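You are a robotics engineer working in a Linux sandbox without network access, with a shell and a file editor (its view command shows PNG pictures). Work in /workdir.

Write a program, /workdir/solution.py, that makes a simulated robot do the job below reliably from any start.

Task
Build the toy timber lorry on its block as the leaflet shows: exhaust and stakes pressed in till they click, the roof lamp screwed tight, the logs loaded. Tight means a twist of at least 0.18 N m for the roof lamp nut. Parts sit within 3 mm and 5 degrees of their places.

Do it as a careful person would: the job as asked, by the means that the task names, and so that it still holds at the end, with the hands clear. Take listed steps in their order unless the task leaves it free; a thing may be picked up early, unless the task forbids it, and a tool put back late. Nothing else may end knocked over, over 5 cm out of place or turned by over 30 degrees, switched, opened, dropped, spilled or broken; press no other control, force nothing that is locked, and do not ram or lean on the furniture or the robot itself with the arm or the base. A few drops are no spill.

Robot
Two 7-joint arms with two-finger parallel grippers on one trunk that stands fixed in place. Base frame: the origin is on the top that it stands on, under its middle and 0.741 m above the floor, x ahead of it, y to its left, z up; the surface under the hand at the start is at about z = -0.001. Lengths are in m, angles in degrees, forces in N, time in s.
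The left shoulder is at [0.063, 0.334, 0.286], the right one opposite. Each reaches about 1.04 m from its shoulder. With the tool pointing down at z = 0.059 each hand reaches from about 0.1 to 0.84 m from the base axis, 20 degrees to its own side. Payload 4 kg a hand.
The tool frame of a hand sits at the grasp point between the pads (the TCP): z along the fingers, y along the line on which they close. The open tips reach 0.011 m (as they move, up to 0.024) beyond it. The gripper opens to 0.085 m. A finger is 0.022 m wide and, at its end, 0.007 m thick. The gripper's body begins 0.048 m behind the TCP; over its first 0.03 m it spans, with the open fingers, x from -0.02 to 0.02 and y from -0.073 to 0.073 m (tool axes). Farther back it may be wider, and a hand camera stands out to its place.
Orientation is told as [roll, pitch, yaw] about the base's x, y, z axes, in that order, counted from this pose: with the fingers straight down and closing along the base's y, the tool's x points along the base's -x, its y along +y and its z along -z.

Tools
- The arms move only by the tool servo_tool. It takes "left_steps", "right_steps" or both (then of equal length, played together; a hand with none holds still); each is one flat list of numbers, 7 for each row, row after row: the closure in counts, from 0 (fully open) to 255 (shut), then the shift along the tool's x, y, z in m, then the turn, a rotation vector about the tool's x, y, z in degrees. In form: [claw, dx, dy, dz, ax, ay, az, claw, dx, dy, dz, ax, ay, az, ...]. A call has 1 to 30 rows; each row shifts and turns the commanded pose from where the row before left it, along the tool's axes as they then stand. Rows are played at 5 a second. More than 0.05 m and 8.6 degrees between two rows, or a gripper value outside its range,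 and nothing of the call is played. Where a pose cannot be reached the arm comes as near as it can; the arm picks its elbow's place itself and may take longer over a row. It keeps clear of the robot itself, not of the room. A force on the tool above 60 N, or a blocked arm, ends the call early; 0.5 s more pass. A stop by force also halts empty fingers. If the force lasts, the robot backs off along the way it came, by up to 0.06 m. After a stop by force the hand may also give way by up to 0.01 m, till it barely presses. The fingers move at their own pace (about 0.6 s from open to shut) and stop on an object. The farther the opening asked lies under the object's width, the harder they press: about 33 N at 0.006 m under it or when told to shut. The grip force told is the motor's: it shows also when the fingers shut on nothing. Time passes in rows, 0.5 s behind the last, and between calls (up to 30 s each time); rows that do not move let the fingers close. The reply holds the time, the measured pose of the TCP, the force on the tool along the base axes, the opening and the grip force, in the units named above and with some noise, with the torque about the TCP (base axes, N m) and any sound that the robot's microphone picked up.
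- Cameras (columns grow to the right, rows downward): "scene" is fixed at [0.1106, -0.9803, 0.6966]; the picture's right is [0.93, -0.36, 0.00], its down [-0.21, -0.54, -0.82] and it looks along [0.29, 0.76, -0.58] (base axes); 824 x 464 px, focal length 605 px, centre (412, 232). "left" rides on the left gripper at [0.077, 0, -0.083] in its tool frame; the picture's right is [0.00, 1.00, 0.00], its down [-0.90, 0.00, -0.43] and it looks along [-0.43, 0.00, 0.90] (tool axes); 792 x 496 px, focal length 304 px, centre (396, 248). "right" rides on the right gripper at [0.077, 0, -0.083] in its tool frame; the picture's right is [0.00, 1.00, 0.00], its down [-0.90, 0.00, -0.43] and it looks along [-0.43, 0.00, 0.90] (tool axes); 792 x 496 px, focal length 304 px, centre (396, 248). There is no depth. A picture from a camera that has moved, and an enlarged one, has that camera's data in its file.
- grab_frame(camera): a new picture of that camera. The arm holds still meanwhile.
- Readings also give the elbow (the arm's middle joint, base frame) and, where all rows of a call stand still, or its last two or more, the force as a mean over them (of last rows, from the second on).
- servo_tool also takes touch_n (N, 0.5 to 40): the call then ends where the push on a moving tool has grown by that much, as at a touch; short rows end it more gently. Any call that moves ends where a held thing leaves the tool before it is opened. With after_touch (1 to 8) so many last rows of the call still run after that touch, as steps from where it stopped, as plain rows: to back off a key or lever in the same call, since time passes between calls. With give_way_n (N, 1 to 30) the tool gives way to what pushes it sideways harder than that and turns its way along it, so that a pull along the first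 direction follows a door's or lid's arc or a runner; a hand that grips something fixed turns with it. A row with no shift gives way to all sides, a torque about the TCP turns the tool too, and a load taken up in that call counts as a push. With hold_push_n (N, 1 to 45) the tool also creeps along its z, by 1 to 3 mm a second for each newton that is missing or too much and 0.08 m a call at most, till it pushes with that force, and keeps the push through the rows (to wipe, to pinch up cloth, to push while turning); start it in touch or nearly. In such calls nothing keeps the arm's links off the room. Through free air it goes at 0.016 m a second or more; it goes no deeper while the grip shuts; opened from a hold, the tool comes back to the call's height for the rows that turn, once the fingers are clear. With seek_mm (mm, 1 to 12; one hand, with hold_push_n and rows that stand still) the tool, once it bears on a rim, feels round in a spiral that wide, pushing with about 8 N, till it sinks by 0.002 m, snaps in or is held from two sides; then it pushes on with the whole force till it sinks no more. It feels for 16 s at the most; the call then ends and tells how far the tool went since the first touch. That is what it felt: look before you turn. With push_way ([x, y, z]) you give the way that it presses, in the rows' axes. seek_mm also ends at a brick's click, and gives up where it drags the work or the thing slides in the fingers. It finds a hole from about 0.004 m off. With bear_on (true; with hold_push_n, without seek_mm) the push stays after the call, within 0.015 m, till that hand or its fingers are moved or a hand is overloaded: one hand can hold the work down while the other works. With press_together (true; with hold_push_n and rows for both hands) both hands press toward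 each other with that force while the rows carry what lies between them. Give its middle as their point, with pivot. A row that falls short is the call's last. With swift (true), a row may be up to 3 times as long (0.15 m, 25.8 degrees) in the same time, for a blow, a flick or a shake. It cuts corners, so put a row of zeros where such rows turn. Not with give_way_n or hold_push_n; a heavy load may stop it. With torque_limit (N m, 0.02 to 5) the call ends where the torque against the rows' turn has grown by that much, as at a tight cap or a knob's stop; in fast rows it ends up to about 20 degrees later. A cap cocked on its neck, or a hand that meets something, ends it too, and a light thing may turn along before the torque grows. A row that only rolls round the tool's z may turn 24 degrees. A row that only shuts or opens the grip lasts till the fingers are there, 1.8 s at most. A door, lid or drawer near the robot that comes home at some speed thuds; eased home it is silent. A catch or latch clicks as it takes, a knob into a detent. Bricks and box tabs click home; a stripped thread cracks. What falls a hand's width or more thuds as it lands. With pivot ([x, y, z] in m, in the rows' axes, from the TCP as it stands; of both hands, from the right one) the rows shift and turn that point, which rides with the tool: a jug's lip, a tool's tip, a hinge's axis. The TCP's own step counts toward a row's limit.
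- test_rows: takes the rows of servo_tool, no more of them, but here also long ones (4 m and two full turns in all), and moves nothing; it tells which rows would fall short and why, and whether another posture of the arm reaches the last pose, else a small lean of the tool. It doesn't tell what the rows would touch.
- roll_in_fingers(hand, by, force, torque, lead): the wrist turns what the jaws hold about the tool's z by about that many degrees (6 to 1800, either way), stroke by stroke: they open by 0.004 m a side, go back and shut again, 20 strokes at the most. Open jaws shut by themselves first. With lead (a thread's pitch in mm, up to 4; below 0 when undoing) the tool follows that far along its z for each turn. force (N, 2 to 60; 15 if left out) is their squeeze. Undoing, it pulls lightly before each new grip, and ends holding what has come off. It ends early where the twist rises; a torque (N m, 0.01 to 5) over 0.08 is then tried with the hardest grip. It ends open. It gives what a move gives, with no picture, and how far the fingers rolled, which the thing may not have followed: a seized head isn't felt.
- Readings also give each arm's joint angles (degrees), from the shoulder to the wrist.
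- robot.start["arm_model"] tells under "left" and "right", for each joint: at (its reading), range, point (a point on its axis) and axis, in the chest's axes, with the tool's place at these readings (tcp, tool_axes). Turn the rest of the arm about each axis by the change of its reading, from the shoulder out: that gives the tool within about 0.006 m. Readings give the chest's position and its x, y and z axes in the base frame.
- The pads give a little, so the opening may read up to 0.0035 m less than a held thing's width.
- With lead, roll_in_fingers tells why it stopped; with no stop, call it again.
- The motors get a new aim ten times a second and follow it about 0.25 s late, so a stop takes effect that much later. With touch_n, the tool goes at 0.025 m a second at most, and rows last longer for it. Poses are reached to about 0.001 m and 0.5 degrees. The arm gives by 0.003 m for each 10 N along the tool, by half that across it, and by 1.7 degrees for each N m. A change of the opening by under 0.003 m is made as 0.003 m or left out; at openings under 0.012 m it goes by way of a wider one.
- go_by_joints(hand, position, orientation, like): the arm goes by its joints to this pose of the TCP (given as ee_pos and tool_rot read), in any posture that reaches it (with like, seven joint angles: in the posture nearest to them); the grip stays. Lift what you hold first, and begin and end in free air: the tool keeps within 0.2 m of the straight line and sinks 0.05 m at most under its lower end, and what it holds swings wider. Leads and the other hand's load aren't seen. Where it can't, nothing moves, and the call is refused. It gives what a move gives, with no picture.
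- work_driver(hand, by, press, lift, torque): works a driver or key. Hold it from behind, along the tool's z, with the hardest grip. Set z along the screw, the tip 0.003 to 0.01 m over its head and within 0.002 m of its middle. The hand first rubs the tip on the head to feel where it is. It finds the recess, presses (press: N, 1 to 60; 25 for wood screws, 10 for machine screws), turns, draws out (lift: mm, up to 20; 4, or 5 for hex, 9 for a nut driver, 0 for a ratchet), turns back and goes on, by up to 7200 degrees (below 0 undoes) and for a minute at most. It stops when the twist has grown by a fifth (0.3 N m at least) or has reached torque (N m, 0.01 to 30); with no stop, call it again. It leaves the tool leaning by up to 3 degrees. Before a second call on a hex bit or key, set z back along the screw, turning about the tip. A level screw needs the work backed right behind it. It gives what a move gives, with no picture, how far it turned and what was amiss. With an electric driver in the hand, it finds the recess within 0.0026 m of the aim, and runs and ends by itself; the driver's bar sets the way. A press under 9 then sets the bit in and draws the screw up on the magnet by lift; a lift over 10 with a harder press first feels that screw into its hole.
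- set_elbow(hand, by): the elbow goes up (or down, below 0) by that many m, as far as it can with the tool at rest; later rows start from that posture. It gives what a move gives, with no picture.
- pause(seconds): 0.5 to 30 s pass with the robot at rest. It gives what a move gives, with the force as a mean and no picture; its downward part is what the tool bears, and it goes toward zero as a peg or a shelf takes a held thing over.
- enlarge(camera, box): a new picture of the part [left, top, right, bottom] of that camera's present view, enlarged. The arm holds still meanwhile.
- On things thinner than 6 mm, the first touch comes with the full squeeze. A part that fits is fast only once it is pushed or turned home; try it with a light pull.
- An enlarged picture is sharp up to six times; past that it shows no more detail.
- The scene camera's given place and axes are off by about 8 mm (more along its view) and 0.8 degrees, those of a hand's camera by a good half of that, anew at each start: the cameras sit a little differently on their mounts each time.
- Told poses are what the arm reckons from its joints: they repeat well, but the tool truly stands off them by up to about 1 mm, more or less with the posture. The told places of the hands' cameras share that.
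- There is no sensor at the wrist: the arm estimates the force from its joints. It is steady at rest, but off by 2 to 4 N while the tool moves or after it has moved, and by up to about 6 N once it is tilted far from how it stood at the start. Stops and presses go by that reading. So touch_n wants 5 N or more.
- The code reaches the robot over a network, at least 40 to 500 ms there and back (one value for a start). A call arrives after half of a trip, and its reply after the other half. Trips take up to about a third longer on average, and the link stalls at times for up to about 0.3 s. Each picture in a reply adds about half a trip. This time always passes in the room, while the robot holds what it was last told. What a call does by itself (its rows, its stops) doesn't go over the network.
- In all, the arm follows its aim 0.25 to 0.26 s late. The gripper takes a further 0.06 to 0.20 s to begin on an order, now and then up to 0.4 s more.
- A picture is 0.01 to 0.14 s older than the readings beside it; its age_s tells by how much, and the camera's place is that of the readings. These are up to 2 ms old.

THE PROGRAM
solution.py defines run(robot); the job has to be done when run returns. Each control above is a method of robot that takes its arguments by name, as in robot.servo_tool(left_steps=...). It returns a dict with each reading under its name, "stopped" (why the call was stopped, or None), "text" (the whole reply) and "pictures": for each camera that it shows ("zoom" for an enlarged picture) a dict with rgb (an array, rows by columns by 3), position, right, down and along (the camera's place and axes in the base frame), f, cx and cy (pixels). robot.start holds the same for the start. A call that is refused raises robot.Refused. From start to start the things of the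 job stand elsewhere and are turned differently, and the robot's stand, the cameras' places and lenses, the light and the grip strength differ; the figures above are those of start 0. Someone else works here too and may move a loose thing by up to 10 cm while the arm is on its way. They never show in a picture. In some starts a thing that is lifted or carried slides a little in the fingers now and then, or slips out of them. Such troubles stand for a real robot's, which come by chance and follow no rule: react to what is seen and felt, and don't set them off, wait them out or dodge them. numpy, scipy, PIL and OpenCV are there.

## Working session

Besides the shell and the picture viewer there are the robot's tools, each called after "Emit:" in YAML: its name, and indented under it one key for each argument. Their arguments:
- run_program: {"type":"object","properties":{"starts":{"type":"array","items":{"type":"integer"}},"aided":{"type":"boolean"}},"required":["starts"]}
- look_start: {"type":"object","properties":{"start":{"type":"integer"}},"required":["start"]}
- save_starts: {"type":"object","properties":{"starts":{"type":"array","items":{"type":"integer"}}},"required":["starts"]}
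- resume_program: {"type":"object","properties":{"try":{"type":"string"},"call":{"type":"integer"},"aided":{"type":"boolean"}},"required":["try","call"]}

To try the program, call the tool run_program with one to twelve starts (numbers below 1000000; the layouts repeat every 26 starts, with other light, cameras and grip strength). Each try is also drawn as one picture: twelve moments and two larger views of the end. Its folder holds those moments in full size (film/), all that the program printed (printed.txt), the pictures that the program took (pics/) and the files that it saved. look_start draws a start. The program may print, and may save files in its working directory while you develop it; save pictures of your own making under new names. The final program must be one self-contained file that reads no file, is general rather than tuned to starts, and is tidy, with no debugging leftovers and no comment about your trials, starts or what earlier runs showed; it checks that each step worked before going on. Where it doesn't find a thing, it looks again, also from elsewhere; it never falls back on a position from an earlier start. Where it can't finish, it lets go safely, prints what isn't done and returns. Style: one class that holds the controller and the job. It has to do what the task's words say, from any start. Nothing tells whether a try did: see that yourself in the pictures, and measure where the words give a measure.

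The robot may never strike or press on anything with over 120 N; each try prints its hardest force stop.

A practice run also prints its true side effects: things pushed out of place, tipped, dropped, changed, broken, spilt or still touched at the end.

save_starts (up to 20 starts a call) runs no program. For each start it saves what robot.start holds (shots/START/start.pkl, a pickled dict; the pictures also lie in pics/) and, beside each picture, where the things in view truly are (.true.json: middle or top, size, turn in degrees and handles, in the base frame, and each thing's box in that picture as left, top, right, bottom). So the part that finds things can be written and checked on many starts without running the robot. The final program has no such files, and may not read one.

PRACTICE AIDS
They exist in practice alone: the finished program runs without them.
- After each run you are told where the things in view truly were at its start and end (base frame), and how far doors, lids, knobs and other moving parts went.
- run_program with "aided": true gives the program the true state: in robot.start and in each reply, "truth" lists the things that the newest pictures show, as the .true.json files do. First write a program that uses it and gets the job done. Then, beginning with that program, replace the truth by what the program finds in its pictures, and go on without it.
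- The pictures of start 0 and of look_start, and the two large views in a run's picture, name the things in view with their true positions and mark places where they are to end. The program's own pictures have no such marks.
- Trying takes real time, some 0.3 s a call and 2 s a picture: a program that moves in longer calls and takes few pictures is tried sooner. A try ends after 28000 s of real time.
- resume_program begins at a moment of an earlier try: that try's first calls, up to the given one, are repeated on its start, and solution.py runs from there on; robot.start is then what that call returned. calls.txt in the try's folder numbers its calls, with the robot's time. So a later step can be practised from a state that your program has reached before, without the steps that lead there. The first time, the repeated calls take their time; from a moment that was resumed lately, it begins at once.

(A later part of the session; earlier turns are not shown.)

```bash
cd /workdir/dev; cat src/60_base.py
```

```text
# ---------------------------------------------------------------- the controller

HANDS = {"left": 1, "right": -1}
OPEN = 0.0853
PICTURE = np.array([792, 496])
SIGHT = np.array([-np.sin(np.radians(9)), 0, np.cos(np.radians(9))])


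class Trouble(Exception):
    """A step went wrong; the job may try it again."""


class Unreached(Trouble):
    """The arm could not take up a pose."""


class Misplaced(Trouble):
    """The block is not where it was last seen."""


class LorryBuilder:
    def __init__(self, robot):
        self.robot, self.reading = robot, robot.start
        self.arms = {hand: make_arm(robot.start["arm_model"][hand], robot.start["chest position"]) for hand in HANDS}
        self.claws = dict.fromkeys(HANDS, 0)
        self.told_mounts = {hand: inverse(self.tool(hand)) @ camera_of(robot.start["pictures"][hand]) for hand in HANDS}
        self.mounts = dict(self.told_mounts)
        self.lenses = {hand: robot.start["pictures"][hand]["f"] for hand in HANDS}
        self.parked = set()
        self.fixtures = [(STAND, np.eye(4)), (TABLE, shift(z=0.28))]
        self.things, self.held, self.heard = [], None, ""
        self.steps = [SimpleNamespace(kind=kind, host=host, place=np.array(place) * MM, depth=depth * MM, part=None)
                      for kind, host, place, depth in STEPS]
        self.board, self.floor, self.avoided = None, [], []

    # ------------------------------------------------------------ readings and moves

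    def command(self, name, **arguments):
        reply = getattr(self.robot, name)(**arguments)
        if "left_ee_pos" in reply:
            self.reading = reply
        self.heard += " ".join(row for row in reply["text"].splitlines() if row.startswith("heard"))
        self.log_call(name, arguments, reply)  #DBG
        return reply

    def tool(self, hand):
        roll, pitch, yaw = self.reading[hand + "_tool_rot"]
        return tool_pose(self.reading[hand + "_ee_pos"], yaw, pitch, roll)

    def width(self, hand):
        return self.reading[hand + "_width"]

    def joints(self, hand):
        return np.array(self.reading[hand + "_joint angles"], float)

    def set_fingers(self, hand, width):
        self.claws[hand] = int(np.clip(round(255 * (1 - width / OPEN)), 0, 255))
        self.command("servo_tool", **{hand + "_steps": [self.claws[hand]] + [0] * 6})

    def follow(self, hand, poses, stride=0.035, swing=7.5, **options):
        """Moves the tool straight from pose to pose, in rows no longer than the stride, and tells why it stopped."""
        at, rows = self.tool(hand), []
        for pose in poses:
            metres, degrees = offset(pose, at)
            count = int(max(metres / stride, degrees / swing)) + 1
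            step = difference(pose, at) / count
            for _ in range(count):
                at, row = nudged(at, step), inverse(at) @ nudged(at, step)
                rows.append([self.claws[hand], *row[:3, 3], *np.degrees(rotvec(row))])
        for first in range(0, len(rows), 30):
            reply = self.command("servo_tool", **{hand + "_steps": np.ravel(rows[first:first + 30]).tolist()}, **options)
            if reply["stopped"]:
                return reply["stopped"]
        return None

    def arrived(self, hand, goal, metres=4 * MM, degrees=2.0):
        return all(np.less(offset(self.tool(hand), goal), (metres, degrees)))

    def go_by_joints(self, hand, goal):
        angles = Rotation.from_matrix((goal @ DOWN)[:3, :3]).as_euler("xyz", degrees=True)
        try:
            self.command("go_by_joints", hand=hand, position=goal[:3, 3].tolist(), orientation=angles.tolist(),
                         like=posture(self.arms[hand], goal)[0].tolist())
        except self.robot.Refused:
            self.log("go_by_joints refused")  #DBG
            pass

    def bodies(self, *without):
        """Everything known that stands about, as (shape, pose) pairs."""
        return self.fixtures + [(thing.shape, thing.pose) for thing in self.things
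                                if thing is not self.held and all(thing is not other for other in without)]

    def room_for(self, hand, tool, width, bodies, load=None, far=0.03):
        """The least gap that the hand, its forearm and a load, given in the tool's axes, leave to the bodies."""
        model = hand_model(round(width / MM))
        elbow, wrist = elbow_and_wrist(self.arms[hand], tool)
        links = np.r_[np.linspace(apply(tool, -0.24 * Z), wrist, 3), np.linspace(wrist, elbow, 7)[1:5]]
        own = model.points if load is None else np.r_[model.points, load]
        radii = np.r_[model.radii, np.zeros(len(own) - len(model.radii)), np.full(len(links), 0.05)]
        return clearance(np.r_[apply(tool, own), links], radii, bodies, far)

    def route(self, hand, goal):
        """Poses that lead over everything in the way to above the goal, or None."""
        arm, start = self.arms[hand], self.tool(hand)
        first, last = posture(arm, [start, goal])[0]
        first[6] += 360 * round((self.joints(hand)[6] - first[6]) / 360)
        count = int(max(np.abs(last - first).max() / 6.5, offset(goal, start)[0] / 0.03)) + 2
        poses = [start] + [forward(arm, joints) for joints in np.linspace(first, last, count)[1:-1]] + [goal]
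        heights = np.linspace(start[2, 3], goal[2, 3], count)
        load = None if self.held is None else apply(self.held.in_hand, skin_of(self.held.kind))
        bodies = self.bodies()

        def room(i):
            return self.room_for(hand, raised(poses[i], heights[i] - poses[i][2, 3]), self.width(hand), bodies, load)

        for i in range(1, count - 1):
            while room(i) < 0.02 and heights[i] < 0.55:
                heights[i] += 0.015
        if heights.max() >= 0.55:
            return None
        heights = np.maximum(heights, np.maximum(np.r_[heights[1:], 0], np.r_[0, heights[:-1]]))
        heights = np.minimum(np.maximum.accumulate(heights), np.maximum.accumulate(heights[::-1])[::-1])
        return [raised(pose, height - pose[2, 3]) for pose, height in zip(poses, heights)]

    def travel(self, hand, goal):
        """Takes the hand to a pose in free air, with the other hand out of the way."""
        self.park(next(other for other in HANDS if other != hand))
        self.parked.discard(hand)
        self.fly(hand, goal)

    def fly(self, hand, goal):
        path = self.route(hand, goal)
        if path:
            self.follow(hand, path)
        self.check_hold(hand)
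        if not path or not self.arrived(hand, path[-1], 10 * MM, 4):
            self.log("fly by joints", path is None, offset(self.tool(hand), goal))  #DBG
            self.follow(hand, [raised(self.tool(hand), max(0.33 - self.tool(hand)[2, 3], 0))])
            path = [raised(goal, max(0.33 - goal[2, 3], 0))]
            self.go_by_joints(hand, path[-1])
            if not self.arrived(hand, path[-1], 10 * MM, 4):
                raise Unreached("the arm does not get there")
        if not self.arrived(hand, goal):
            self.follow(hand, [goal], 0.02)
        self.check_hold(hand)
        if not self.arrived(hand, goal, 6 * MM, 3):
            raise Unreached("the arm does not get there")

    def park(self, hand):
        if hand not in self.parked:
            self.fly(hand, tool_pose((0.3, 0.6 * HANDS[hand], 0.36), 180 + 45 * HANDS[hand]))
            self.parked.add(hand)

    # ------------------------------------------------------------ pictures

    def enlarge(self, hand, left, top, wide):
        wide = min(wide, PICTURE[0])
        size = PICTURE * wide / PICTURE[0]
        corner = np.clip((left, top), 0, PICTURE - size)
        return self.command("enlarge", camera=hand, box=np.r_[corner, corner + size].tolist())["pictures"]["zoom"]

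    def photograph(self, hand, points=None):
        """A view from the hand's camera, enlarged so far that it just shows the points."""
        if points is None:
            picture = self.enlarge(hand, 172, 0, 448)
        else:
            lens = SimpleNamespace(camera=self.tool(hand) @ self.mounts[hand], f=self.lenses[hand], middle=PICTURE / 2)
            pixels = np.clip(project(lens, points)[0], 0, PICTURE)
            size = PICTURE * max((np.ptp(pixels, axis=0) / PICTURE).max(), 1 / 6)
            picture = self.enlarge(hand, *(pixels.min(axis=0) + pixels.max(axis=0) - size) / 2, size[0])
        tool = camera_of(picture) @ inverse(self.told_mounts[hand])
        view = make_view(picture, tool @ self.mounts[hand], [(hand_model(round(self.width(hand) / MM)), tool)])
        view.tool = tool
        if self.floor:
            note_backdrop(view, self.board, self.fixtures[:2])
        self.log_view(hand, picture, view)  #DBG
        return view

    def settle(self):
        self.command("pause", seconds=0.6)

    def calibrate(self, hand):
        """Finds how the camera truly sits on the hand from the look of the finger pads."""
        self.set_fingers(hand, 0.079)
        self.settle()
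        picture = self.enlarge(hand, 216, 215, 360)
        self.log_pads(hand, picture)  #DBG
        self.told_mounts[hand] = inverse(self.tool(hand)) @ camera_of(picture)
        pads, view = pads_shape(self.width(hand)), make_view(picture, self.told_mounts[hand])
        shifts = grid(*[np.arange(-18, 19, 1.5) * MM] * 3)
        scores = match(pads, np.eye(4), shifts, [view], 1.2 * MM)
        fits = [fit(pads, shift(*shifts[i]), [view], [0.01] * 3 + [0.6] * 3, reach=2 * MM) for i in np.argsort(-scores)[:3]]
        best = max(fits, key=lambda found: found.share)
        self.log("pads", hand, difference(best.pose, np.eye(4)) * ([1e3] * 3 + [57.3] * 3), best.share, scores.max())  #DBG
        self.mounts[hand] = inverse(best.pose) @ self.told_mounts[hand]

    def viewpoint(self, target, span, way=-Z, hands=HANDS):
        """A hand and a tool pose whose camera sees the target from the span, as nearly along the way as can be."""
        angles = grid((-25, 0, 25), (-35, -20, -5, 9, 25, 40), range(0, 360, 15))
        tools = np.tile(np.eye(4), (len(angles), 1, 1))
        tools[:, :3, :3] = Rotation.from_euler("xyz", angles, degrees=True).as_matrix() @ DOWN[:3, :3]
        sights = tools[:, :3, :3] @ SIGHT
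        tools[:, :3, 3] = target - span * sights - tools[:, :3, :3] @ self.mounts["left"][:3, 3]
        options = []
        for hand in hands:
            joints, margin = posture(self.arms[hand], tools)
            cost = (np.degrees(np.arccos(np.clip(sights @ way, -1, 1))) / 12 + np.abs(joints - self.joints(hand)).max(axis=1) / 90
                    + strain(joints, margin) + 0.5 * (hand in self.parked))
            options += [(cost[i], hand, i) for i in np.flatnonzero(margin > 6)]
        bodies = self.bodies()
        for _, hand, i in sorted(options):
            eye = target - span * sights[i]
            if self.room_for(hand, tools[i], self.width(hand), bodies) > 0.02 and not any(
                    cast(shape, apply(inverse(pose), eye), (target - eye)[None] @ pose[:3, :3])[0][0] < 1 - 0.05 / span
                    for shape, pose in bodies if shape is not TABLE):
                return hand, tools[i]
        raise Trouble("no place to look from")

    def look_at(self, target, span, points=None, **wishes):
        hand, tool = self.viewpoint(target, span, **wishes)
        self.travel(hand, tool)
        self.settle()
        return self.photograph(hand, points)

    # ------------------------------------------------------------ the survey

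    def wake(self):
        """Lifts both hands above everything and sets up their cameras."""
        for hand in HANDS:
            self.follow(hand, [raised(self.tool(hand), max(0.36 - self.tool(hand)[2, 3], 0))])
        for hand in sorted(HANDS, key=lambda h: -HANDS[h] * self.tool(h)[1, 3]):
            self.park(hand)
            self.calibrate(hand)

    def overview(self):
        """Views of the whole board and the table around it, from high up."""
        first = [make_view(picture, camera_of(picture)) for name, picture in self.robot.start["pictures"].items()]
        for view, name in zip(first, self.robot.start["pictures"]):
            if name in HANDS:
                view.covers = [(hand_model(85), view.camera @ inverse(self.told_mounts[name]))]
        views, aims = [], []
        for _ in range(12):
            self.board, score = locate_board(first + views + views)
            self.log("board", self.board[:3, 3], np.degrees(rotvec(self.board)), score)  #DBG
            spots = [spot for spot in apply(self.board, grid((-0.32, 0, 0.32), (-0.14, 0.14), [0]))
                     if all(np.linalg.norm(spot - aim) > 0.07 for aim in aims)]
            if not spots:
                break
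            aims.append(min(spots, key=lambda spot: np.linalg.norm(spot - (aims[-1] if aims else Y))))
            views.append(self.look_at(aims[-1], 0.5))
        return views

    def survey(self):
        """Finds the board, the leaflet and all the parts."""
        views = self.overview()
        board = fit_board(self.board, views)
        leaflet = fit_leaflet(board.pose, views)
        self.log("board", pp(board.pose), board.share, "leaflet", pp(inverse(board.pose) @ leaflet.pose), leaflet.share)  #DBG
        if board.share < 0.55:
            raise Trouble("the parts board is not to be seen")
        self.board = board.pose
        self.floor = [(BOARD, self.board), (TABLE, raised(self.board, -BOARD_THICKNESS))]
        self.fixtures = [(STAND, np.eye(4)), (LEAFLET, leaflet.pose)] + self.floor
        for view in views:
            note_backdrop(view, self.board, self.fixtures[:2])
        for kind in COUNTS:
            self.discover(kind, views, self.ground(apply(self.board, corners((-0.62, -0.42, 0), (0.55, 0.45, 0)))))

    # ------------------------------------------------------------ keeping track of the parts

    def of_kind(self, kind):
        return [thing for thing in self.things if thing.kind == kind]

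    def screens(self, *without):
        """The bodies that can hide something from a camera."""
        return [body for body in self.bodies(*without) if body[0] is not TABLE]

    def ground(self, around, cell=3 * MM):
        """A grid of spots on the table and the board that spans the given points."""
        xs, ys = (np.arange(low, high, cell) for low, high in zip(around.min(axis=0)[:2], around.max(axis=0)))
        spots = grid(xs, ys, [0.0])
        lorry = [(thing.shape, thing.pose) for thing in self.things if thing.placed]
        spots[:, 2] = np.maximum(np.minimum(top_of(self.floor, spots), self.board[2, 3]), top_of(lorry, spots))
        return spots.reshape(len(xs), len(ys), 3)

    def discover(self, kind, views, spots):
        """Adds the parts of a kind that are missing, as far as the views show them."""
        known = [thing.pose for thing in self.of_kind(kind)]
        if len(known) < COUNTS[kind]:
            hints = [self.board @ socket for socket in SOCKETS.get(kind, [])]
            for one in detect(kind, COUNTS[kind] - len(known), views, spots, self.screens(), known, hints):
                self.things.append(SimpleNamespace(kind=kind, shape=SHAPES[kind], pose=one.pose, placed=False, clear=False, tries=0))
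                self.log("found", kind, pp(one.pose), "%.2f %.2f" % (one.share, one.rating), self.error(self.things[-1]))  #DBG

    def forget(self, thing):
        self.things = [other for other in self.things if other is not thing]

    def search(self, kind, near):
        """Looks for a missing part: about the given point first, then farther and farther around it."""
        count = len(self.of_kind(kind))
        ring = [turn(Z, angle)[:3, 0] for angle in (0, 90, 180, 270)]
        aims = [(near, 0.36, -Z), (near, 0.36, unit(0.5 * Y - Z)), (near, 0.36, unit(-0.5 * Y - Z))]
        aims += [(near + 0.2 * way, 0.42, -Z) for way in ring]
        aims += [(spot, 0.5, -Z) for spot in apply(self.board, grid((-0.42, -0.14, 0.14, 0.42), (-0.24, 0.16), [0]))]
        views = []
        for aim, span, way in aims:
            aim = np.r_[aim[:2], self.board[2, 3]]
            try:
                views.append(self.look_at(aim, span, way=way))
            except Trouble:
                continue
            self.discover(kind, views[-3:], self.ground(aim + corners(-0.6 * span * np.ones(3), 0.6 * span * np.ones(3))))
            if len(self.of_kind(kind)) > count:
                return
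        raise Trouble(f"the {kind} is nowhere to be seen")

    def repose(self, thing, pose):
        """The pose in which a loose part would stand in its socket or rest on level ground, if it does."""
        for socket in SOCKETS.get(thing.kind, []):
            if offset(pose, self.board @ socket)[0] < 8 * MM and pose[2, 2] > 0.95:
                return shift(*pose[:2, 3], (self.board @ socket)[2, 3])
        pose = levelled(thing.kind, pose)
        up = np.abs(pose[2, :3]).argmax()
        axis = np.cross(pose[:3, up] * np.sign(pose[2, up]), Z)
        heart = apply(pose, thing.shape.heart)
        pose = shift(*heart) @ turn(unit(axis), np.degrees(np.arcsin(np.linalg.norm(axis)))) @ shift(*-heart) @ pose
        body = apply(pose, grid(*np.linspace(thing.shape.low, thing.shape.high, 14).T))
        under = top_of(self.bodies(thing), body)
        return raised(pose, under.max() - body[:, 2].min()) if np.ptp(under) < MM else None

    def refit(self, thing, views, reach=0.012):
        """Fits a loose part anew to close views, and notes whether they settle which way round it lies."""
        kind, shape, others, fits = thing.kind, thing.shape, self.screens(thing), []
        heart, free = apply(thing.pose, shape.heart), [6 * MM] * 3 + [10] * 3
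        poses = [shift(*heart) @ turn(Z, angle * min(0.1 / shape.size, 4)) @ shift(*-heart) @ thing.pose for angle in range(-2, 3)]
        start = best_match(shape, poses, square(reach, 1.5 * MM, np.arange(-2, 3) * reach / 3), views, 2 * MM, others)[0]
        start = levelled(kind, unspun(kind, fit(shape, start, views, free, others, 3 * MM).pose, thing.pose))
        for pose in [start] if thing.clear else look_alikes(kind, start):
            found = fit(shape, pose, views, free, others, 2 * MM if pose is start else 3 * MM)
            resting_pose = self.repose(thing, found.pose)
            if resting_pose is not None:
                level = fit(shape, resting_pose, views, [6 * MM, 6 * MM, 0.3 * MM, 0.02, 0.02, 10], others, 2 * MM)
                found = level if level.share > found.share - 0.06 else found
            found.pose = levelled(kind, unspun(kind, found.pose, pose))
            found.misfit = red_misfit(shape, found.pose, views, others)
            fits.append(found)
        best, *rivals = sorted(fits, key=lambda found: found.misfit / 2 - found.support)
        colour = colouring(shape, best.pose, views, others)
        self.log("refit", kind, pp(best.pose), "share %.2f colour %.2f" % (best.share, colour), [(round(f.support), round(f.misfit)) for f in [best] + rivals[:4]], self.error(thing, best.pose))  #DBG
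        if best.share + 0.5 * min(colour, 0.5) < 0.72:
            return False

        def beaten(rival):
            same_up = rival.pose[:3, 2] @ best.pose[:3, 2] > 0.95
            if offset(unspun(kind, rival.pose, best.pose), best.pose)[1] < 18 or rival.misfit - best.misfit > 50:
                return True
            return best.support - rival.support > (4 if kind in SPINS else 9) and not (same_up and "red" in shape.paint)

        thing.pose, thing.clear = best.pose, all(map(beaten, rivals))
        return True

    def around(self, thing, margin=0.02):
        return apply(thing.pose, corners(thing.shape.low - margin, thing.shape.high + margin))

    def lose(self, thing, near):
        self.forget(thing)
        self.search(thing.kind, near)

    def locate(self, thing, views, reach=0.012):
        """Refits a loose part; one that has gone is searched for."""
        if not self.refit(thing, views, reach):
            self.lose(thing, thing.pose[:3, 3])
            raise Trouble(f"the {thing.kind} is not where it was")

    def inspect(self, thing, views=()):
        """Looks at a part from several sides, until it is plain which way round it lies."""
        views, front = list(views), np.degrees(np.arctan2(thing.pose[1, 0], thing.pose[0, 0]))
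        for turns in (35, 200, 110, 290):
            way = unit(-Z - 0.65 * turn(Z, front + turns)[:3, 0])
            views.append(self.look_at(apply(thing.pose, thing.shape.heart), max(0.22, 2.6 * thing.shape.size),
                                      self.around(thing), way=way))
            self.locate(thing, views)
            if thing.clear and len(views) > 1:
                return
        thing.clear = True
```

```bash
cd /workdir/dev; cat src/70_job.py src/90_dev.py src/main.py src/exp.py src/e1.py; cat build.sh exp.sh lg.sh ed.py
```

```text
    # ------------------------------------------------------------ choosing a grip

    def stances(self, hand, tools, lift, upright):
        """A first cost for each of an array of tool poses: infinite where the arm cannot hold it or lift from it."""
        lean = np.degrees(np.arccos(np.clip(-tools[..., 2, 2], -1, 1)))
        slope = np.degrees(np.arcsin(np.clip(np.abs(tools[..., 2, 1]), 0, 1)))
        cost, possible = np.full(lean.shape, np.inf), (lean < 62) & (slope < 36)
        if possible.any():
            joints, margin = posture(self.arms[hand], [tools[possible], raised(tools[possible], lift)])
            cost[possible] = np.where(margin.min(axis=0) > 4, strain(joints, margin).max(axis=0), np.inf)
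        for other, pose in self.avoided:
            if other == hand:
                cost[(np.abs(tools[..., :3, 3] - pose[:3, 3]).max(axis=-1) < 0.02)
                     & (np.abs(tools[..., :3, :3] - pose[:3, :3]).max(axis=(-1, -2)) < 0.25)] = np.inf
        return cost + lean / 15 * upright + slope / 5

    def crowding(self, hand, tool, width, opening, bodies):
        """A cost for how little room the hand has on its way to a tool pose; infinite where it would touch."""
        gap = self.room_for(hand, tool, width, bodies, far=6 * MM)
        for lift in (0, 0.012, 0.03, 0.06, 0.1):
            if gap > 0.8 * MM:
                gap = min(gap, self.room_for(hand, backed(tool, lift), opening, bodies, far=6 * MM))
        return 0.1 * (6 - gap / MM) ** 2 if gap > 0.8 * MM else np.inf

    def best_stance(self, hand, tools, costs, width, plays, bodies, limit):
        """The cheapest of the tool poses, room included: its cost, its index and the opening for the fingers."""
        best = (limit, None, None)
        for i in np.argsort(costs)[:40]:
            for rank, play in enumerate(plays):
                if costs[i] + rank * 0.7 < best[0]:
                    cost = costs[i] + rank * 0.7 + self.crowding(hand, tools[i], width, min(width + play, OPEN), bodies)
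                    if cost < best[0]:
                        best = (cost, i, min(width + play, OPEN))
        return best

    def plan(self, thing, wish, hands=HANDS, near=None, bodies=None):
        """The best hand and grip to take a part up and put it at one of the wished poses, or None."""
        grips, bodies = grips_of(thing.kind), bodies or self.bodies(thing)
        picks, puts = thing.pose @ symmetries(thing.kind) @ grips.poses[:, None], wish.goals @ grips.poses[:, None]
        detour = 0 if near is None else 0.5 * np.abs(picks[..., :3, :3] - near[:3, :3]).sum(axis=(-1, -2))
        options = []
        for hand in hands:
            pick_costs = self.stances(hand, picks, 0.07, 1.0) + detour
            useful = np.flatnonzero(np.isfinite(pick_costs).any(axis=1))
            put_costs = self.stances(hand, puts[useful], wish.lift, wish.upright) + wish.costs
            for g, costs in zip(useful, put_costs):
                own = grips.costs[g] + 0.3 * (hand in self.parked)
                options.append((own + pick_costs[g].min() + costs.min(), own, hand, g, pick_costs[g], costs))
        best = SimpleNamespace(cost=1000.0)
        for count, (least, own, hand, g, pick_costs, put_costs) in enumerate(sorted(options, key=lambda option: option[0])):
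            if least > best.cost - 0.05 or count > (60 if best.cost < 1000 else 400):
                break
            width, model = grips.widths[g], hand_model(round(grips.widths[g] / MM) + 7)
            if clearance(apply(grips.poses[g], model.points), model.radii, [(thing.shape, np.eye(4))]) < 2.4 * MM:
                continue
            pick, i, opening = self.best_stance(hand, picks[g], pick_costs, width, (0.014, 7 * MM), bodies,
                                                best.cost - own - put_costs.min())
            if i is not None:
                put, j, _ = self.best_stance(hand, puts[g], put_costs, width, (6 * MM,), bodies, best.cost - own - pick)
                if j is not None:
                    best = SimpleNamespace(cost=own + pick + put, hand=hand, grip=grips.poses[g], width=width, opening=opening,
                                           tool=picks[g, i], goal=wish.goals[j])
        self.log("plan", thing.kind, *([best.hand, "%.1f" % best.cost, "grip", pp(best.grip), "pick", pp(best.tool), "put", pp(best.goal @ best.grip), round(best.opening / MM)] if best.cost < 1000 else ["NONE"]))  #DBG
        return best if best.cost < 1000 else None

    def seat(self, step):
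        """Where the step's part belongs, going by the part that takes it."""
        return self.of_kind(step.host)[0].pose @ shift(*step.place - np.array(ORIGINS[step.host]) * MM)

    def seat_wish(self, step):
        """The poses at which the step's part may be let go; a log may roll the last bit down beside its neighbour."""
        drops, spins = np.array([0, 4, 8, 11, 13, 16] if step.kind == "log" else [0]), symmetries(step.kind)
        spins = spins[::3] if step.kind == "log" else spins
        return SimpleNamespace(goals=np.concatenate([raised(self.seat(step), drop * MM) @ spins for drop in drops]),
                               costs=np.repeat(drops / 3, len(spins)), lift=step.depth + 0.02,
                               upright={"nut": 150, "stake": 2, "exhaust": 2}.get(step.kind, 1))

    def rest_wish(self, thing, count, spins):
        """Poses at which a part can be laid down on a bare piece of the board, the right way up for choice."""
        cell, middle = 5 * MM, np.array([0.45, 0.0])
        ticks = [np.arange(-half - cell, half + 2 * cell, cell) for half in BOARD_SIZE / 2]
        spots = apply(self.board, grid(*ticks, [0]))
        bare = np.abs(top_of(self.bodies(thing), spots) - spots[:, 2]) < MM
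        room = cv2.distanceTransform(np.uint8(bare).reshape(len(ticks[0]), -1), cv2.DIST_L2, 3) * cell
        goals, costs = [], []
        for face in RESTS[thing.kind]:
            rest, cost = resting(thing.shape, FACES[face]), (0, 60, 30, 30, 30, 30)[face]
            cost = 60 - 2 * cost if thing.kind in PRESS_FITS else cost
            for yaw in range(0, 360, 30):
                covered = np.uint8(footprint(thing.shape, turn(Z, yaw) @ rest, cell) > 0)
                least = cv2.erode(room, covered, borderType=cv2.BORDER_CONSTANT, borderValue=0).ravel()
                prices = np.where(least > 0.01, np.maximum(0.05 - least, 0) * 150, np.inf)
                prices += np.linalg.norm(spots[:, :2] - middle, axis=1) * 10
                for _ in range(count):
                    i = prices.argmin()
                    goals.append(shift(*spots[i]) @ pose_of(self.board[:3, :3]) @ turn(Z, yaw) @ rest @ spins)
                    costs += [prices[i] + cost] * len(spins)
                    prices[np.linalg.norm(spots - spots[i], axis=1) < 0.12] = np.inf
        return SimpleNamespace(goals=np.concatenate(goals), costs=np.array(costs), lift=0.05, upright=1)

    # ------------------------------------------------------------ taking a part up

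    def go_to(self, hand, tool):
        """Travels to a pose that the plan needs; where the arm cannot, later plans keep away from it."""
        try:
            self.travel(hand, tool)
        except Unreached:
            self.avoided.append((hand, tool))
            raise

    def free(self, hand, tool, room=0.012):
        load = None if self.held is None else apply(self.held.in_hand, skin_of(self.held.kind))
        return posture(self.arms[hand], tool)[1] > 4 and self.room_for(hand, tool, self.width(hand), self.bodies(), load) > room

    def hover_over(self, thing, hand, tool):
        """A pose over the grip from which the hand's camera sees the part."""
        top = apply(thing.pose, thing.shape.box)[:, 2].max()
        for height in (0.045, 0.03, 0.015):
            hover = backed(tool, max(min(top, tool[2, 3] + 0.04) + height + finger_reach(self.width(hand)) - tool[2, 3], 0.04))
            if posture(self.arms[hand], hover)[1] > 4:
                break
        return hover

    def side_view(self, thing, hand, tool):
        """A view of a part from beside the line of the grip, with the hand turned as for the grip."""
        heart, span = apply(thing.pose, thing.shape.heart), max(0.21, 2.6 * thing.shape.size)
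        poses = [pose_of(tool[:3, :3], heart - tool[:3, :3] @ (far * span * unit(SIGHT + (x, y, 0)) + self.mounts[hand][:3, 3]))
                 for far in (1, 1.3) for x, y in ((0, 0.4), (0, -0.4), (0.2, 0), (-0.25, 0.4), (-0.25, -0.4))]
        for pose in poses:
            if self.free(hand, pose, 0.02):
                self.go_to(hand, pose)
                self.settle()
                return self.photograph(hand, self.around(thing))
        return self.look_at(heart, span, self.around(thing), hands=[hand])

    def approach(self, thing, wish):
        """Looks closely at a part and brings a hand over it; tells the plan, or None where no grip serves the wish."""
        plan = self.plan(thing, wish)
        if plan is None:
            return None
        hand = plan.hand
        self.set_fingers(hand, plan.opening)
        views = [self.side_view(thing, hand, plan.tool)]
        self.locate(thing, views)
        if not thing.clear and thing.kind == "bonnet":
            self.inspect(thing, views)
        for _ in range(4):
            plan = self.plan(thing, wish, [hand], plan.tool)
            if plan is None:
                return None
            hover = self.hover_over(thing, hand, plan.tool)
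            if len(views) > 1 and self.arrived(hand, hover, 0.02, 12):
                return plan
            self.go_to(hand, hover)
            self.settle()
            views = [views[0], self.photograph(hand, self.around(thing))]
            self.locate(thing, views, 6 * MM)
            if not thing.clear:
                self.inspect(thing, views)
        raise Trouble(f"the {thing.kind} does not keep still")

    def take(self, thing, wish):
        """Grips a part so that the wish can be met, and lifts it; tells the plan, or None."""
        plan = self.approach(thing, wish)
        if plan is None:
            return None
        hand = plan.hand
        if abs(self.width(hand) - plan.opening) > 2 * MM:
            self.set_fingers(hand, plan.opening)
        self.follow(hand, [backed(plan.tool, 0.035)], 0.012, 4)
        stopped = self.follow(hand, [backed(plan.tool, 0.03), backed(plan.tool, 8 * MM)], 4 * MM, touch_n=8)
        stopped = stopped or self.follow(hand, [plan.tool], 2.5 * MM, touch_n=8)
        if not self.arrived(hand, plan.tool, 2.5 * MM):
            self.avoided += [] if stopped else [(hand, plan.tool)]
            self.follow(hand, [backed(self.tool(hand), 0.06)], 0.015)
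            raise Trouble(f"the fingers do not get down to the {thing.kind}")
        self.set_fingers(hand, 0)
        self.log("gripped", thing.kind, "width %.1f of %.1f" % (self.width(hand) / MM, plan.width / MM), "off", pp(inverse(plan.tool) @ self.tool(hand)), self.reading[hand + "_grip_force"])  #DBG
        if not -5 * MM < self.width(hand) - plan.width < 2.5 * MM:
            self.set_fingers(hand, plan.opening)
            self.follow(hand, [backed(self.tool(hand), 0.06)], 0.015)
            raise Trouble(f"the fingers have not got the {thing.kind}")
        missed = inverse(self.tool(hand)) @ plan.tool
        thing.in_hand, thing.width, thing.hand = shift(missed[0, 3], 0, missed[2, 3]) @ inverse(plan.grip), plan.width, hand
        self.held = thing
        self.lift(hand)
        return plan

    def lift(self, hand):
        """Lifts the held part straight up, until it is over all that stands under or through it."""
        start, thing = self.tool(hand), self.held
        body = apply(start @ thing.in_hand, grid(*map(np.arange, thing.shape.low, thing.shape.high + 4 * MM, [4 * MM] * 3)))
        rise = np.clip(top_of(self.bodies(), body).max() + 0.012 - body[:, 2].min(), 0.04, 0.16)
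        self.follow(hand, [raised(start, 0.015)], 5 * MM)
        self.check_hold(hand)
        self.follow(hand, [raised(start, rise)], 0.012)
        self.check_hold(hand)

    def check_hold(self, hand):
        """Notices a part that has slipped out of the fingers, and looks for it."""
        thing = self.held
        if thing and thing.hand == hand and self.width(hand) < thing.width - 6 * MM:
            self.held, near = None, self.tool(hand)[:3, 3]
            self.log("DROPPED", thing.kind, near)  #DBG
            self.follow(hand, [raised(self.tool(hand), 0.05)], 0.015)
            self.set_fingers(hand, 0.06)
            self.lose(thing, near)
            raise Trouble(f"the {thing.kind} slipped out")

    def fit_in_hand(self, view):
        """Fits the held part to a view and notes how it lies in the hand."""
        thing, tool = self.held, view.tool
        pose = tool @ thing.in_hand
        found = fit(thing.shape, pose, [view], [2 * MM, 0.3 * MM, 2 * MM, 1, 4, 1], reach=2 * MM, axes=tool)
        if found.share < 0.7:
            poses = [tool @ turn(Y, angle) @ thing.in_hand for angle in np.arange(-12, 13) * min(0.15 / thing.shape.size, 3)]
            shifts = grid(np.arange(-12, 13) * MM, [0], np.arange(-8, 17, 2) * MM) @ tool[:3, :3].T
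            start = best_match(thing.shape, poses, shifts, [view], 1.2 * MM)[0]
            found = max(found, fit(thing.shape, start, [view], [4 * MM, 0.3 * MM, 4 * MM, 1, 6, 1], reach=2 * MM, axes=tool),
                        key=lambda one: one.share)
        self.log("in hand", thing.kind, pp(inverse(tool) @ found.pose @ inverse(thing.in_hand)), "%.2f" % found.share)  #DBG
        if found.share > 0.45:
            thing.in_hand = unspun(thing.kind, inverse(tool) @ found.pose, thing.in_hand)
        return found.share > 0.45

    def let_go(self, hand, rise=0.07):
        thing, self.held = self.held, None
        thing.pose = self.tool(hand) @ thing.in_hand
        self.set_fingers(hand, thing.width + 6 * MM)
        self.follow(hand, [backed(self.tool(hand), 0.03)], 8 * MM)
        self.follow(hand, [raised(self.tool(hand), rise - 0.03)], 0.02)


import pickle,time
np.set_printoptions(precision=3,suppress=True,linewidth=200)
def pp(T): return '(%s | %s)'%(' '.join('%.1f'%x for x in T[:3,3]*1e3),' '.join('%.1f'%x for x in Rotation.from_matrix(T[:3,:3]).as_euler('xyz',degrees=True)))
import warnings;warnings.filterwarnings('ignore',message='Gimbal')
NAMES={'building block':'block','lorry underframe':'underframe','lorry wheel set':'wheel set','lorry deck':'deck','lorry bonnet':'bonnet','lorry cab':'cab','roof lamp nut':'nut','exhaust stack':'exhaust','yellow log stake':'stake','toy log':'log'}
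class Dev(LorryBuilder):
    def __init__(s,robot):
        s.logf=open('log.txt','w');s.nview=0;s.ncall=0;s.truth={};s.t0=time.time()
        super().__init__(robot);s.note_truth(robot.start)
    def log(s,*a): print('[%d %.0fs c%.0f]'%(s.ncall,s.reading['clock'],time.process_time()),*a,file=s.logf,flush=True)
    def note_truth(s,r):
        for t in r.get('truth') or []:
            s.truth[(t['name'],tuple(t['centre']))]=t
        if r.get('truth'): s.lasttruth=r['truth']
    def log_call(s,name,args,reply):
        s.ncall+=1;s.note_truth(reply)
        extra=reply['text'].split('clock')[0].strip()
        if 'heard' in reply['text']: s.log('  HEARD',[r for r in reply['text'].splitlines() if 'heard' in r])
        if name not in('enlarge','grab_frame') and (reply.get('stopped') or len(extra)>60): s.log('  >',name,'|',str(reply.get('stopped'))[:150].replace('the force on the tool changed by as much as was asked; the commanded pose now lies on the row\'s line, as far along as the tool got','TOUCH').split('; the commanded')[0],'|',extra[:300])
    def save(s,name,picture,**k):
        cv2.imwrite(name+'.png',picture['rgb'][:,:,::-1])
        pickle.dump(dict(pic={a:b for a,b in picture.items() if a!='rgb'},read={a:b for a,b in s.reading.items() if a not in('pictures','text','arm_model')},truth=getattr(s,'lasttruth',None),**k),open(name+'.pkl','wb'))
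    def log_view(s,hand,picture,view):
        view.n=s.nview;s.save('v%03d'%s.nview,picture,camera=view.camera,tool=view.tool,hand=hand,width=s.width(hand));s.nview+=1
    def log_pads(s,hand,picture): s.save('pads_%s%d'%(hand,s.ncall),picture,hand=hand)
    def error(s,thing,pose=None):
        pose=thing.pose if pose is None else pose;c=apply(pose,thing.shape.centre)
        T=[t for t in s.truth.values() if NAMES.get(t['name'])==thing.kind]
        if not T: return ''
        t=min(T,key=lambda t:np.linalg.norm(c-t['centre']))
        return 'err %s yaw %.0f tilt %s'%(((c-t['centre'])*1e3).round(1),(np.degrees(np.arctan2(pose[1,0],pose[0,0]))-t['yaw'])%360-180,t['tilt'])

def run(robot):
    b=Dev(robot)
    try: b.build()
    except Exception:
        import traceback;b.log(traceback.format_exc());print('CRASH')
    finally: pickle.dump(list(b.truth.values()),open('truth.pkl','wb'))

class Exp(Dev):
    def __init__(s,robot):
        s.logf=open('log.txt','w');s.nview=0;s.ncall=0;s.truth={};s.robot=robot;s.reading=robot.start;s.claws=dict(left=255,right=255);s.held=None;s.heard=''
    def st(s,tag,h):
        r=s.reading;s.log(tag,pp(s.tool(h)),r[h+'_contact_force'],r.get(h+'_mean force'),r[h+'_ft_torque'],r[h+'_width'],'|',r['stopped'],'|',' '.join(l for l in r['text'].split('\n') if not l.startswith(('left','right','chest','clock')))[:300])
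    def log_call(s,*a): s.ncall+=1
    def pic(s,h,name):
        p=s.command('enlarge',camera=h,box=[172,150,620,430])['pictures']['zoom'];cv2.imwrite(name+'.png',p['rgb'][:,:,::-1])
def run(robot):
    b=Exp(robot)
    try: experiment(b)
    except Exception:
        import traceback;b.log(traceback.format_exc());print('CRASH')
def experiment(b):
    h='right';T=b.tool(h);b.st('start',h);b.pic(h,'a');S=raised(T,-.081)
    def rel(): return pp(inverse(S)@b.tool(h))+' '+str(b.reading[h+'_contact_force'])
    for k,(dx,dy) in enumerate([(.8,-.3),(1.2,0),(0,-1.2),(-1.8,0),(0,1.8),(.9,.9),(.6,-.8),(1.2,0)]):
        G=S@shift(dx*MM,dy*MM,0)
        z=b.feel_down(h,G,.068,.060)
        if z<.062: b.log('passed at once');continue
        C=raised(G,z-1.3*MM)
        for way in (X,Y):
            b.follow(h,[C]+[C@shift(*way*a*MM) for a in (1.5,-1.5,1.5,0)],.4*MM)
            b.log('  stroked',way,rel())
            z2=b.feel_down(h,G,z-1.3*MM,.060) if 0 else None
            b.follow(h,[raised(G,.060)],1*MM,touch_n=4);z2=b.tool(h)[2,3]-S[2,3]
            b.log('  then',rel())
            if z2<.062: b.log('PASSED');break
    b.pic(h,'b')
#!/bin/bash
# build.sh main  -> dev build with that main; build.sh final -> stripped
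cd /workdir/dev/src
if [ "$1" = final ]; then cat [0-8]*.py | grep -v '#DBG$' > ../../solution.py; cat final.py >> ../../solution.py
else cat [0-9]*.py $1.py > ../../solution.py; fi
cd ../..; python -c "exec(open('solution.py').read())" && wc -l solution.py
#!/bin/bash
cd /workdir/dev/src; cat [0-9]*.py exp.py $1.py > ../../solution.py
#!/bin/bash
# lg.sh RUN from-pattern [n]
grep -v '^\(left\|right\|chest\|clock\)' /workdir/runs/$1/log.txt | sed -n "/$2/,\$p" | grep -v 'TOUCH' | grep -v "${4:-zzzz}" | cut -c1-${W:-200} | head -${3:-80}
def sub(f,a,b,n=1):
    f='/workdir/dev/src/'+[x for x in __import__('os').listdir('/workdir/dev/src') if x.startswith(f)][0]
    s=open(f).read();assert s.count(a)>=1,(f,a[:80]);open(f,'w').write(s.replace(a,b,n))
def between(f,a,b,new):
    f='/workdir/dev/src/'+[x for x in __import__('os').listdir('/workdir/dev/src') if x.startswith(f)][0]
    s=open(f).read();i=s.index(a);j=s.index(b,i) if b else len(s);open(f,'w').write(s[:i]+new+s[j:])
```

```bash
cd /workdir/dev; cat src/30_fit.py src/40_arm.py
```

```text
# ---------------------------------------------------------------- fitting shapes to pictures

def camera_of(picture):
    return pose_of(Rotation.from_matrix(np.c_[picture["right"], picture["down"], picture["along"]]).as_matrix(),
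                   picture["position"])


def make_view(picture, camera, covers=()):
    """A picture with its camera's pose, its gradients and the (shape, pose) pairs that cover part of it."""
    rgb = np.asarray(picture["rgb"], np.float32)
    soft = cv2.GaussianBlur(rgb, (0, 0), 0.8)
    level = cv2.GaussianBlur(rgb, (0, 0), 2.5).mean(axis=2) + 40
    slopes = [cv2.Sobel(soft, cv2.CV_32F, dx, 1 - dx, scale=1 / 8) for dx in (1, 0)]
    grain = 1.5 * np.median(np.linalg.norm(slopes[0][::3, ::3], axis=2) / level[::3, ::3])
    return SimpleNamespace(rgb=soft, slopes=slopes, level=level, grain=max(grain, 0.003), camera=camera,
                           f=float(picture["f"]), middle=np.array([picture["cx"], picture["cy"]], float) - 0.5,
                           limit=np.array(rgb.shape[1::-1]) - 1, covers=list(covers), gaps=None)


def project(view, points):
    """Pixels and depths of points."""
    local = (points - view.camera[:3, 3]) @ view.camera[:3, :3]
    depth = np.maximum(local[..., 2], 1e-4)
    return local[..., :2] / depth[..., None] * view.f + view.middle, depth


def rays_through(view, pixels):
    flat = (np.asarray(pixels, float) - view.middle) / view.f
    return np.concatenate([flat, np.ones_like(flat[..., :1])], axis=-1) @ view.camera[:3, :3].T


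def on_level(view, pixels, height):
    """The points at a given height that the pixels show."""
    rays = rays_through(view, pixels)
    return view.camera[:3, 3] + rays * ((height - view.camera[2, 3]) / np.minimum(rays[..., 2:], -1e-3))


def sample(image, pixels):
    pixels = pixels.astype(np.float32)
    return cv2.remap(image, pixels[..., 0], pixels[..., 1], cv2.INTER_LINEAR, borderMode=cv2.BORDER_CONSTANT)


def colours_at(view, points):
    column, row = np.clip(np.round(project(view, points)[0]), 0, view.limit).astype(int).T
    return view.rgb[row, column].swapaxes(0, -2)


def in_sight(view, points, others=()):
    """Which points lie in the picture and behind nothing that is known."""
    pixels, depth = project(view, points)
    seen = (depth > 0.02) & (pixels > 2).all(axis=1) & (pixels < view.limit - 2).all(axis=1)
    eye = view.camera[:3, 3]
    for shape, pose in view.covers + list(others):
        index = np.flatnonzero(seen)
        rays = points[index] - eye
        centre = apply(pose, shape.centre) - eye
        close = np.linalg.norm(np.cross(unit(rays), centre), axis=1) < shape.size
        if close.any():
            hit = cast(shape, apply(inverse(pose), eye), rays[close] @ pose[:3, :3], -0.1 * MM)[0]
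            seen[index[close][hit < 1]] = False
    return seen


def edge_samples(view, shape, pose, others=(), most=500):
    """The visible edge samples of a shape: own points, pixels, normals in the picture and metres per pixel."""
    own, along = outline(shape, apply(inverse(pose), view.camera[:3, 3]), 4 * most)
    keep = np.flatnonzero(in_sight(view, apply(pose, own), others))
    keep = keep[evenly(len(keep), most)]
    own, along = own[keep], along[keep]
    pixels, depth = project(view, apply(pose, own))
    tangent = project(view, apply(pose, own + along * 0.1 * MM))[0] - pixels
    keep = np.linalg.norm(tangent, axis=1) * depth / view.f > 0.025 * MM
    return own[keep], pixels[keep], unit(tangent[keep])[:, ::-1] * (1, -1), depth[keep] / view.f


def edges_across(view, pixels, normals, span):
    """The picture's edges along each normal: their offsets in pixels and their strengths from 0 to 1."""
    steps = np.arange(-span - 1, span + 2)
    tangents = normals[:, ::-1] * (1, -1)
    grid = pixels[:, None] + steps[:, None] * normals[:, None]
    gx, gy = (sum(sample(slope, grid + side * tangents[:, None]) for side in (-2, 0, 2)) / 3 for slope in view.slopes)
    nx, ny = normals.T[:, :, None, None].astype(np.float32)
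    across, aside = np.linalg.norm(gx * nx + gy * ny, axis=2), np.linalg.norm(gx * ny - gy * nx, axis=2)
    before, here, after = across[:, :-2], across[:, 1:-1], across[:, 2:]
    contrast = np.maximum(across - 1.5 * aside, 0)[:, 1:-1] / (sample(view.level, grid)[:, 1:-1] + 1e-3)
    contrast = np.maximum(contrast - view.grain, 0)
    strength = contrast / (contrast + 0.02) * ((here > before) & (here >= after))
    places = steps[1:-1] + np.clip((after - before) / (2 * (2 * here - before - after) + 1e-6), -0.5, 0.5)
    best = np.argsort(-strength, axis=1)[:, :5]
    return np.take_along_axis(places, best, axis=1), np.take_along_axis(strength, best, axis=1)


def pull_of_edges(view, found, pose, blur):
    """How the picture's edges pull on the samples: points, directions, distances, weights and agreement."""
    own, pixels, normals, scale, offsets, strengths = found
    points = apply(pose, own)
    now, depth = project(view, points)
    gaps = (offsets - ((now - pixels) * normals).sum(axis=1, keepdims=True)) * scale[:, None]
    width = np.maximum(blur, 0.8 * scale)
    votes = strengths * np.exp(-0.5 * (gaps / width[:, None]) ** 2)
    total = votes.sum(axis=1)
    gap = (votes ** 2 * gaps).sum(axis=1) / ((votes ** 2).sum(axis=1) + 1e-12)
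    way = np.c_[normals, -(normals * (now - view.middle)).sum(axis=1) / view.f] @ view.camera[:3, :3].T
    return points, way, gap, total / (total + 0.3) / width ** 2, votes.max(axis=1)


def gather_edges(view, shape, pose, reach, others=()):
    own, pixels, normals, scale = edge_samples(view, shape, pose, others)
    if len(own) < 4:
        return None
    span = int(np.clip(reach / np.median(scale), 3, 70))
    return (own, pixels, normals, scale) + edges_across(view, pixels, normals, span)


def fit(shape, pose, views, spread, others=(), reach=4 * MM, axes=None, anchor=None):
    """Fits a shape's pose to the edges in the views; tells what share of its edges agree, and how many more than half.

    spread is how far the pose may differ from the anchor: three shifts (m) and three turns (degrees) in the given axes.
    """
    anchor = pose if anchor is None else anchor
    basis = np.kron(np.eye(2), np.eye(3) if axes is None else axes[:3, :3])
    prior = basis @ np.diag(np.r_[spread[:3], np.radians(spread[3:])] ** -2.0) @ basis.T
    size = 6 + 3 * len(views)
    slack = np.zeros((len(views), 3))
    slack_prior = np.repeat([(0.5 * MM) ** -2] * (len(views) - 1) + [(0.05 * MM) ** -2], 3)
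    agreement = [np.zeros(1)]
    while reach > 0.45 * MM:
        found = [gather_edges(view, shape, shift(*s) @ pose, reach, others) for view, s in zip(views, slack)]
        for blur in reach * np.array([0.5, 0.4, 0.3, 0.25]):
            matrix, vector, agreement = np.zeros((size, size)), np.zeros(size), [np.zeros(1)]
            matrix[:6, :6], vector[:6] = prior, -prior @ difference(pose, anchor)
            matrix[6:, 6:], vector[6:] = np.diag(slack_prior), -slack_prior * slack.ravel()
            for i, view in enumerate(views):
                if found[i] is not None:
                    points, way, gap, weight, votes = pull_of_edges(view, found[i], shift(*slack[i]) @ pose, blur)
                    rows = np.zeros((len(gap), size))
                    rows[:, :3] = rows[:, 6 + 3 * i:9 + 3 * i] = way
                    rows[:, 3:6] = np.cross(points - pose[:3, 3], way)
                    matrix += rows.T @ (rows * weight[:, None])
                    vector += rows.T @ (weight * gap)
                    agreement.append(pull_of_edges(view, found[i], shift(*slack[i]) @ pose, 0.3 * MM)[4])
            step = np.linalg.solve(matrix, vector)
            pose, slack = nudged(pose, step[:6]), slack + step[6:].reshape(-1, 3)
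        reach /= 2
    agreement = np.minimum(2 * np.concatenate(agreement), 1)
    return SimpleNamespace(pose=pose, share=agreement.sum() / max(len(agreement), 20), support=(agreement - 0.5).sum())


def edge_gaps(view):
    """For each of eight directions of the normal, every pixel's distance to the nearest edge of that direction."""
    if view.gaps is None:
        gx, gy = view.slopes
        xx, xy, yy = (cv2.GaussianBlur((a * b).sum(axis=2), (0, 0), 0.7) for a, b in ((gx, gx), (gx, gy), (gy, gy)))
        way = np.arctan2(2 * xy, xx - yy) / 2
        contrast = np.sqrt(np.hypot(xx - yy, 2 * xy)) / view.level * 1e4
        least = (view.grain + 0.006) * 1e4
        edges = cv2.Canny((contrast * np.cos(way)).astype(np.int16), (contrast * np.sin(way)).astype(np.int16),
                          least, 2 * least, L2gradient=True) > 0
        aligned = [edges & (np.abs(np.cos(way - k * np.pi / 8)) > 0.94) for k in range(8)]
        view.gaps = np.stack([cv2.distanceTransform(np.uint8(~a), cv2.DIST_L2, 3).clip(0, 60) for a in aligned])
        view.gaps = np.uint8(view.gaps * 4)
    return view.gaps


def match(shape, pose, shifts, views, slack, others=(), most=80):
    """For each shift of the pose, the share of the shape's edges that lie within the slack of an edge in the views."""
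    total, count = np.zeros(len(shifts)), 0
    for view in views:
        own, _, normals, scale = edge_samples(view, shape, pose, others, most)
        way = np.round(np.arctan2(normals[:, 1], normals[:, 0]) * 8 / np.pi).astype(int) % 8
        pixels = np.clip(np.round(project(view, apply(pose, own) + shifts[:, None])[0]), 0, view.limit).astype(int)
        gaps = edge_gaps(view)[way, pixels[..., 1], pixels[..., 0]] * (scale / 4)
        total, count = total + np.maximum(1 - (gaps / (slack + scale)) ** 2, 0).sum(axis=1), count + len(own)
    return total / max(count, most / 4)


# ---------------------------------------------------------------- the arms' geometry

DOWN = np.diag([-1.0, 1.0, -1.0, 1.0])
JOINT_LIMITS = np.array([168, 120, 170, 141, 160, 111, 169])


def tool_pose(place, yaw=0.0, pitch=0.0, roll=0.0):
    """The tool's pose from its place and the angles that the robot tells."""
    return pose_of(Rotation.from_euler("xyz", (roll, pitch, yaw), degrees=True).as_matrix(), place) @ DOWN


def backed(tool, by):
    """The tool drawn back as nearly upward as it can go without sweeping the pads across what lies between them."""
    return shift(*by * unit(Z - tool[:3, 1] * tool[2, 1])) @ tool


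def make_arm(model, chest):
    """The arm's joint axes, joint points and tool pose with all joints at zero."""
    axes, points = unit(np.array(model["axis"], float)), np.array(model["point"], float) + chest
    tool = pose_of(Rotation.from_matrix(np.array(model["tool_axes"]).T).as_matrix(), np.add(model["tcp"], chest))
    for i, angle in enumerate(model["at"]):
        back = shift(*points[i]) @ turn(axes[i], -angle) @ shift(*-points[i])
        axes[i:], points[i:], tool = axes[i:] @ back[:3, :3].T, apply(back, points[i:]), back @ tool
    return SimpleNamespace(axes=axes, points=points, tool=tool)


def forward(arm, joints):
    """The tool's pose at these joint angles."""
    pose = np.eye(4)
    for axis, point, angle in zip(arm.axes, arm.points, joints):
        pose = pose @ shift(*point) @ turn(axis, angle) @ shift(*-point)
    return pose @ arm.tool


def elbow_and_wrist(arm, tool):
    """Where the raised elbow and the wrist are for a tool pose."""
    shoulder = np.r_[arm.points[0, :2], arm.points[1, 2]]
    upper, fore = np.diff(arm.points[[1, 3, 5], 2])
    wrist = apply(tool, Z * (arm.points[5, 2] - arm.tool[2, 3]))
    way, apart = unit(wrist - shoulder), np.linalg.norm(wrist - shoulder)
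    along = (apart ** 2 + upper ** 2 - fore ** 2) / (2 * apart)
    return shoulder + way * along + unit(Z - way * way[2]) * np.sqrt(max(upper ** 2 - along ** 2, 0)), wrist


def posture(arm, tools):
    """Joint angles, with the elbow up, for tool poses, and by how many degrees they stay within the joints' range."""
    tools = np.asarray(tools)
    shoulder, elbow, wrist = arm.points[[1, 3, 5]]
    upper, fore, aside = elbow[2] - shoulder[2], wrist[2] - elbow[2], wrist[1] - arm.points[0, 1]
    sense = np.sign(arm.axes.sum(axis=1))
    to_wrist = tools[..., :3, 3] - tools[..., :3, 2] * (arm.tool[2, 3] - wrist[2]) - (*arm.points[0, :2], shoulder[2])
    out = np.sqrt(np.maximum((to_wrist[..., :2] ** 2).sum(axis=-1) - aside ** 2, 1e-6))
    swing = np.arctan2(to_wrist[..., 1], to_wrist[..., 0]) - np.arctan2(aside, out)
    cosine = (out ** 2 + to_wrist[..., 2] ** 2 - upper ** 2 - fore ** 2) / (2 * upper * fore)
    bend = np.arccos(np.clip(cosine, -1, 1))
    lean = np.arctan2(out, to_wrist[..., 2]) - np.arctan2(fore * np.sin(bend), upper + fore * np.cos(bend))
    forearm = Rotation.from_euler("ZY", np.stack([swing, lean + bend], axis=-1).reshape(-1, 2)).as_matrix()
    rest = forearm.reshape(tools[..., :3, :3].shape).swapaxes(-1, -2) @ tools[..., :3, :3] @ arm.tool[:3, :3].T
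    joints = np.degrees(np.stack([swing, lean, 0 * lean, bend, np.arctan2(rest[..., 1, 2], rest[..., 0, 2]),
                                  np.arccos(np.clip(rest[..., 2, 2], -1, 1)),
                                  np.arctan2(rest[..., 2, 1], -rest[..., 2, 0])], axis=-1)) * sense
    margin = (JOINT_LIMITS - np.abs(joints)).min(axis=-1)
    return joints, np.minimum(margin, np.minimum(np.degrees(bend) - 18, np.abs(joints[..., 5]) - 14))


def strain(joints, margin):
    """A cost for postures near the joints' ends or folded up over the shoulder."""
    return np.maximum(25 - margin, 0) / 12 + np.maximum(-5 - joints[..., 1], 0) / 20
```

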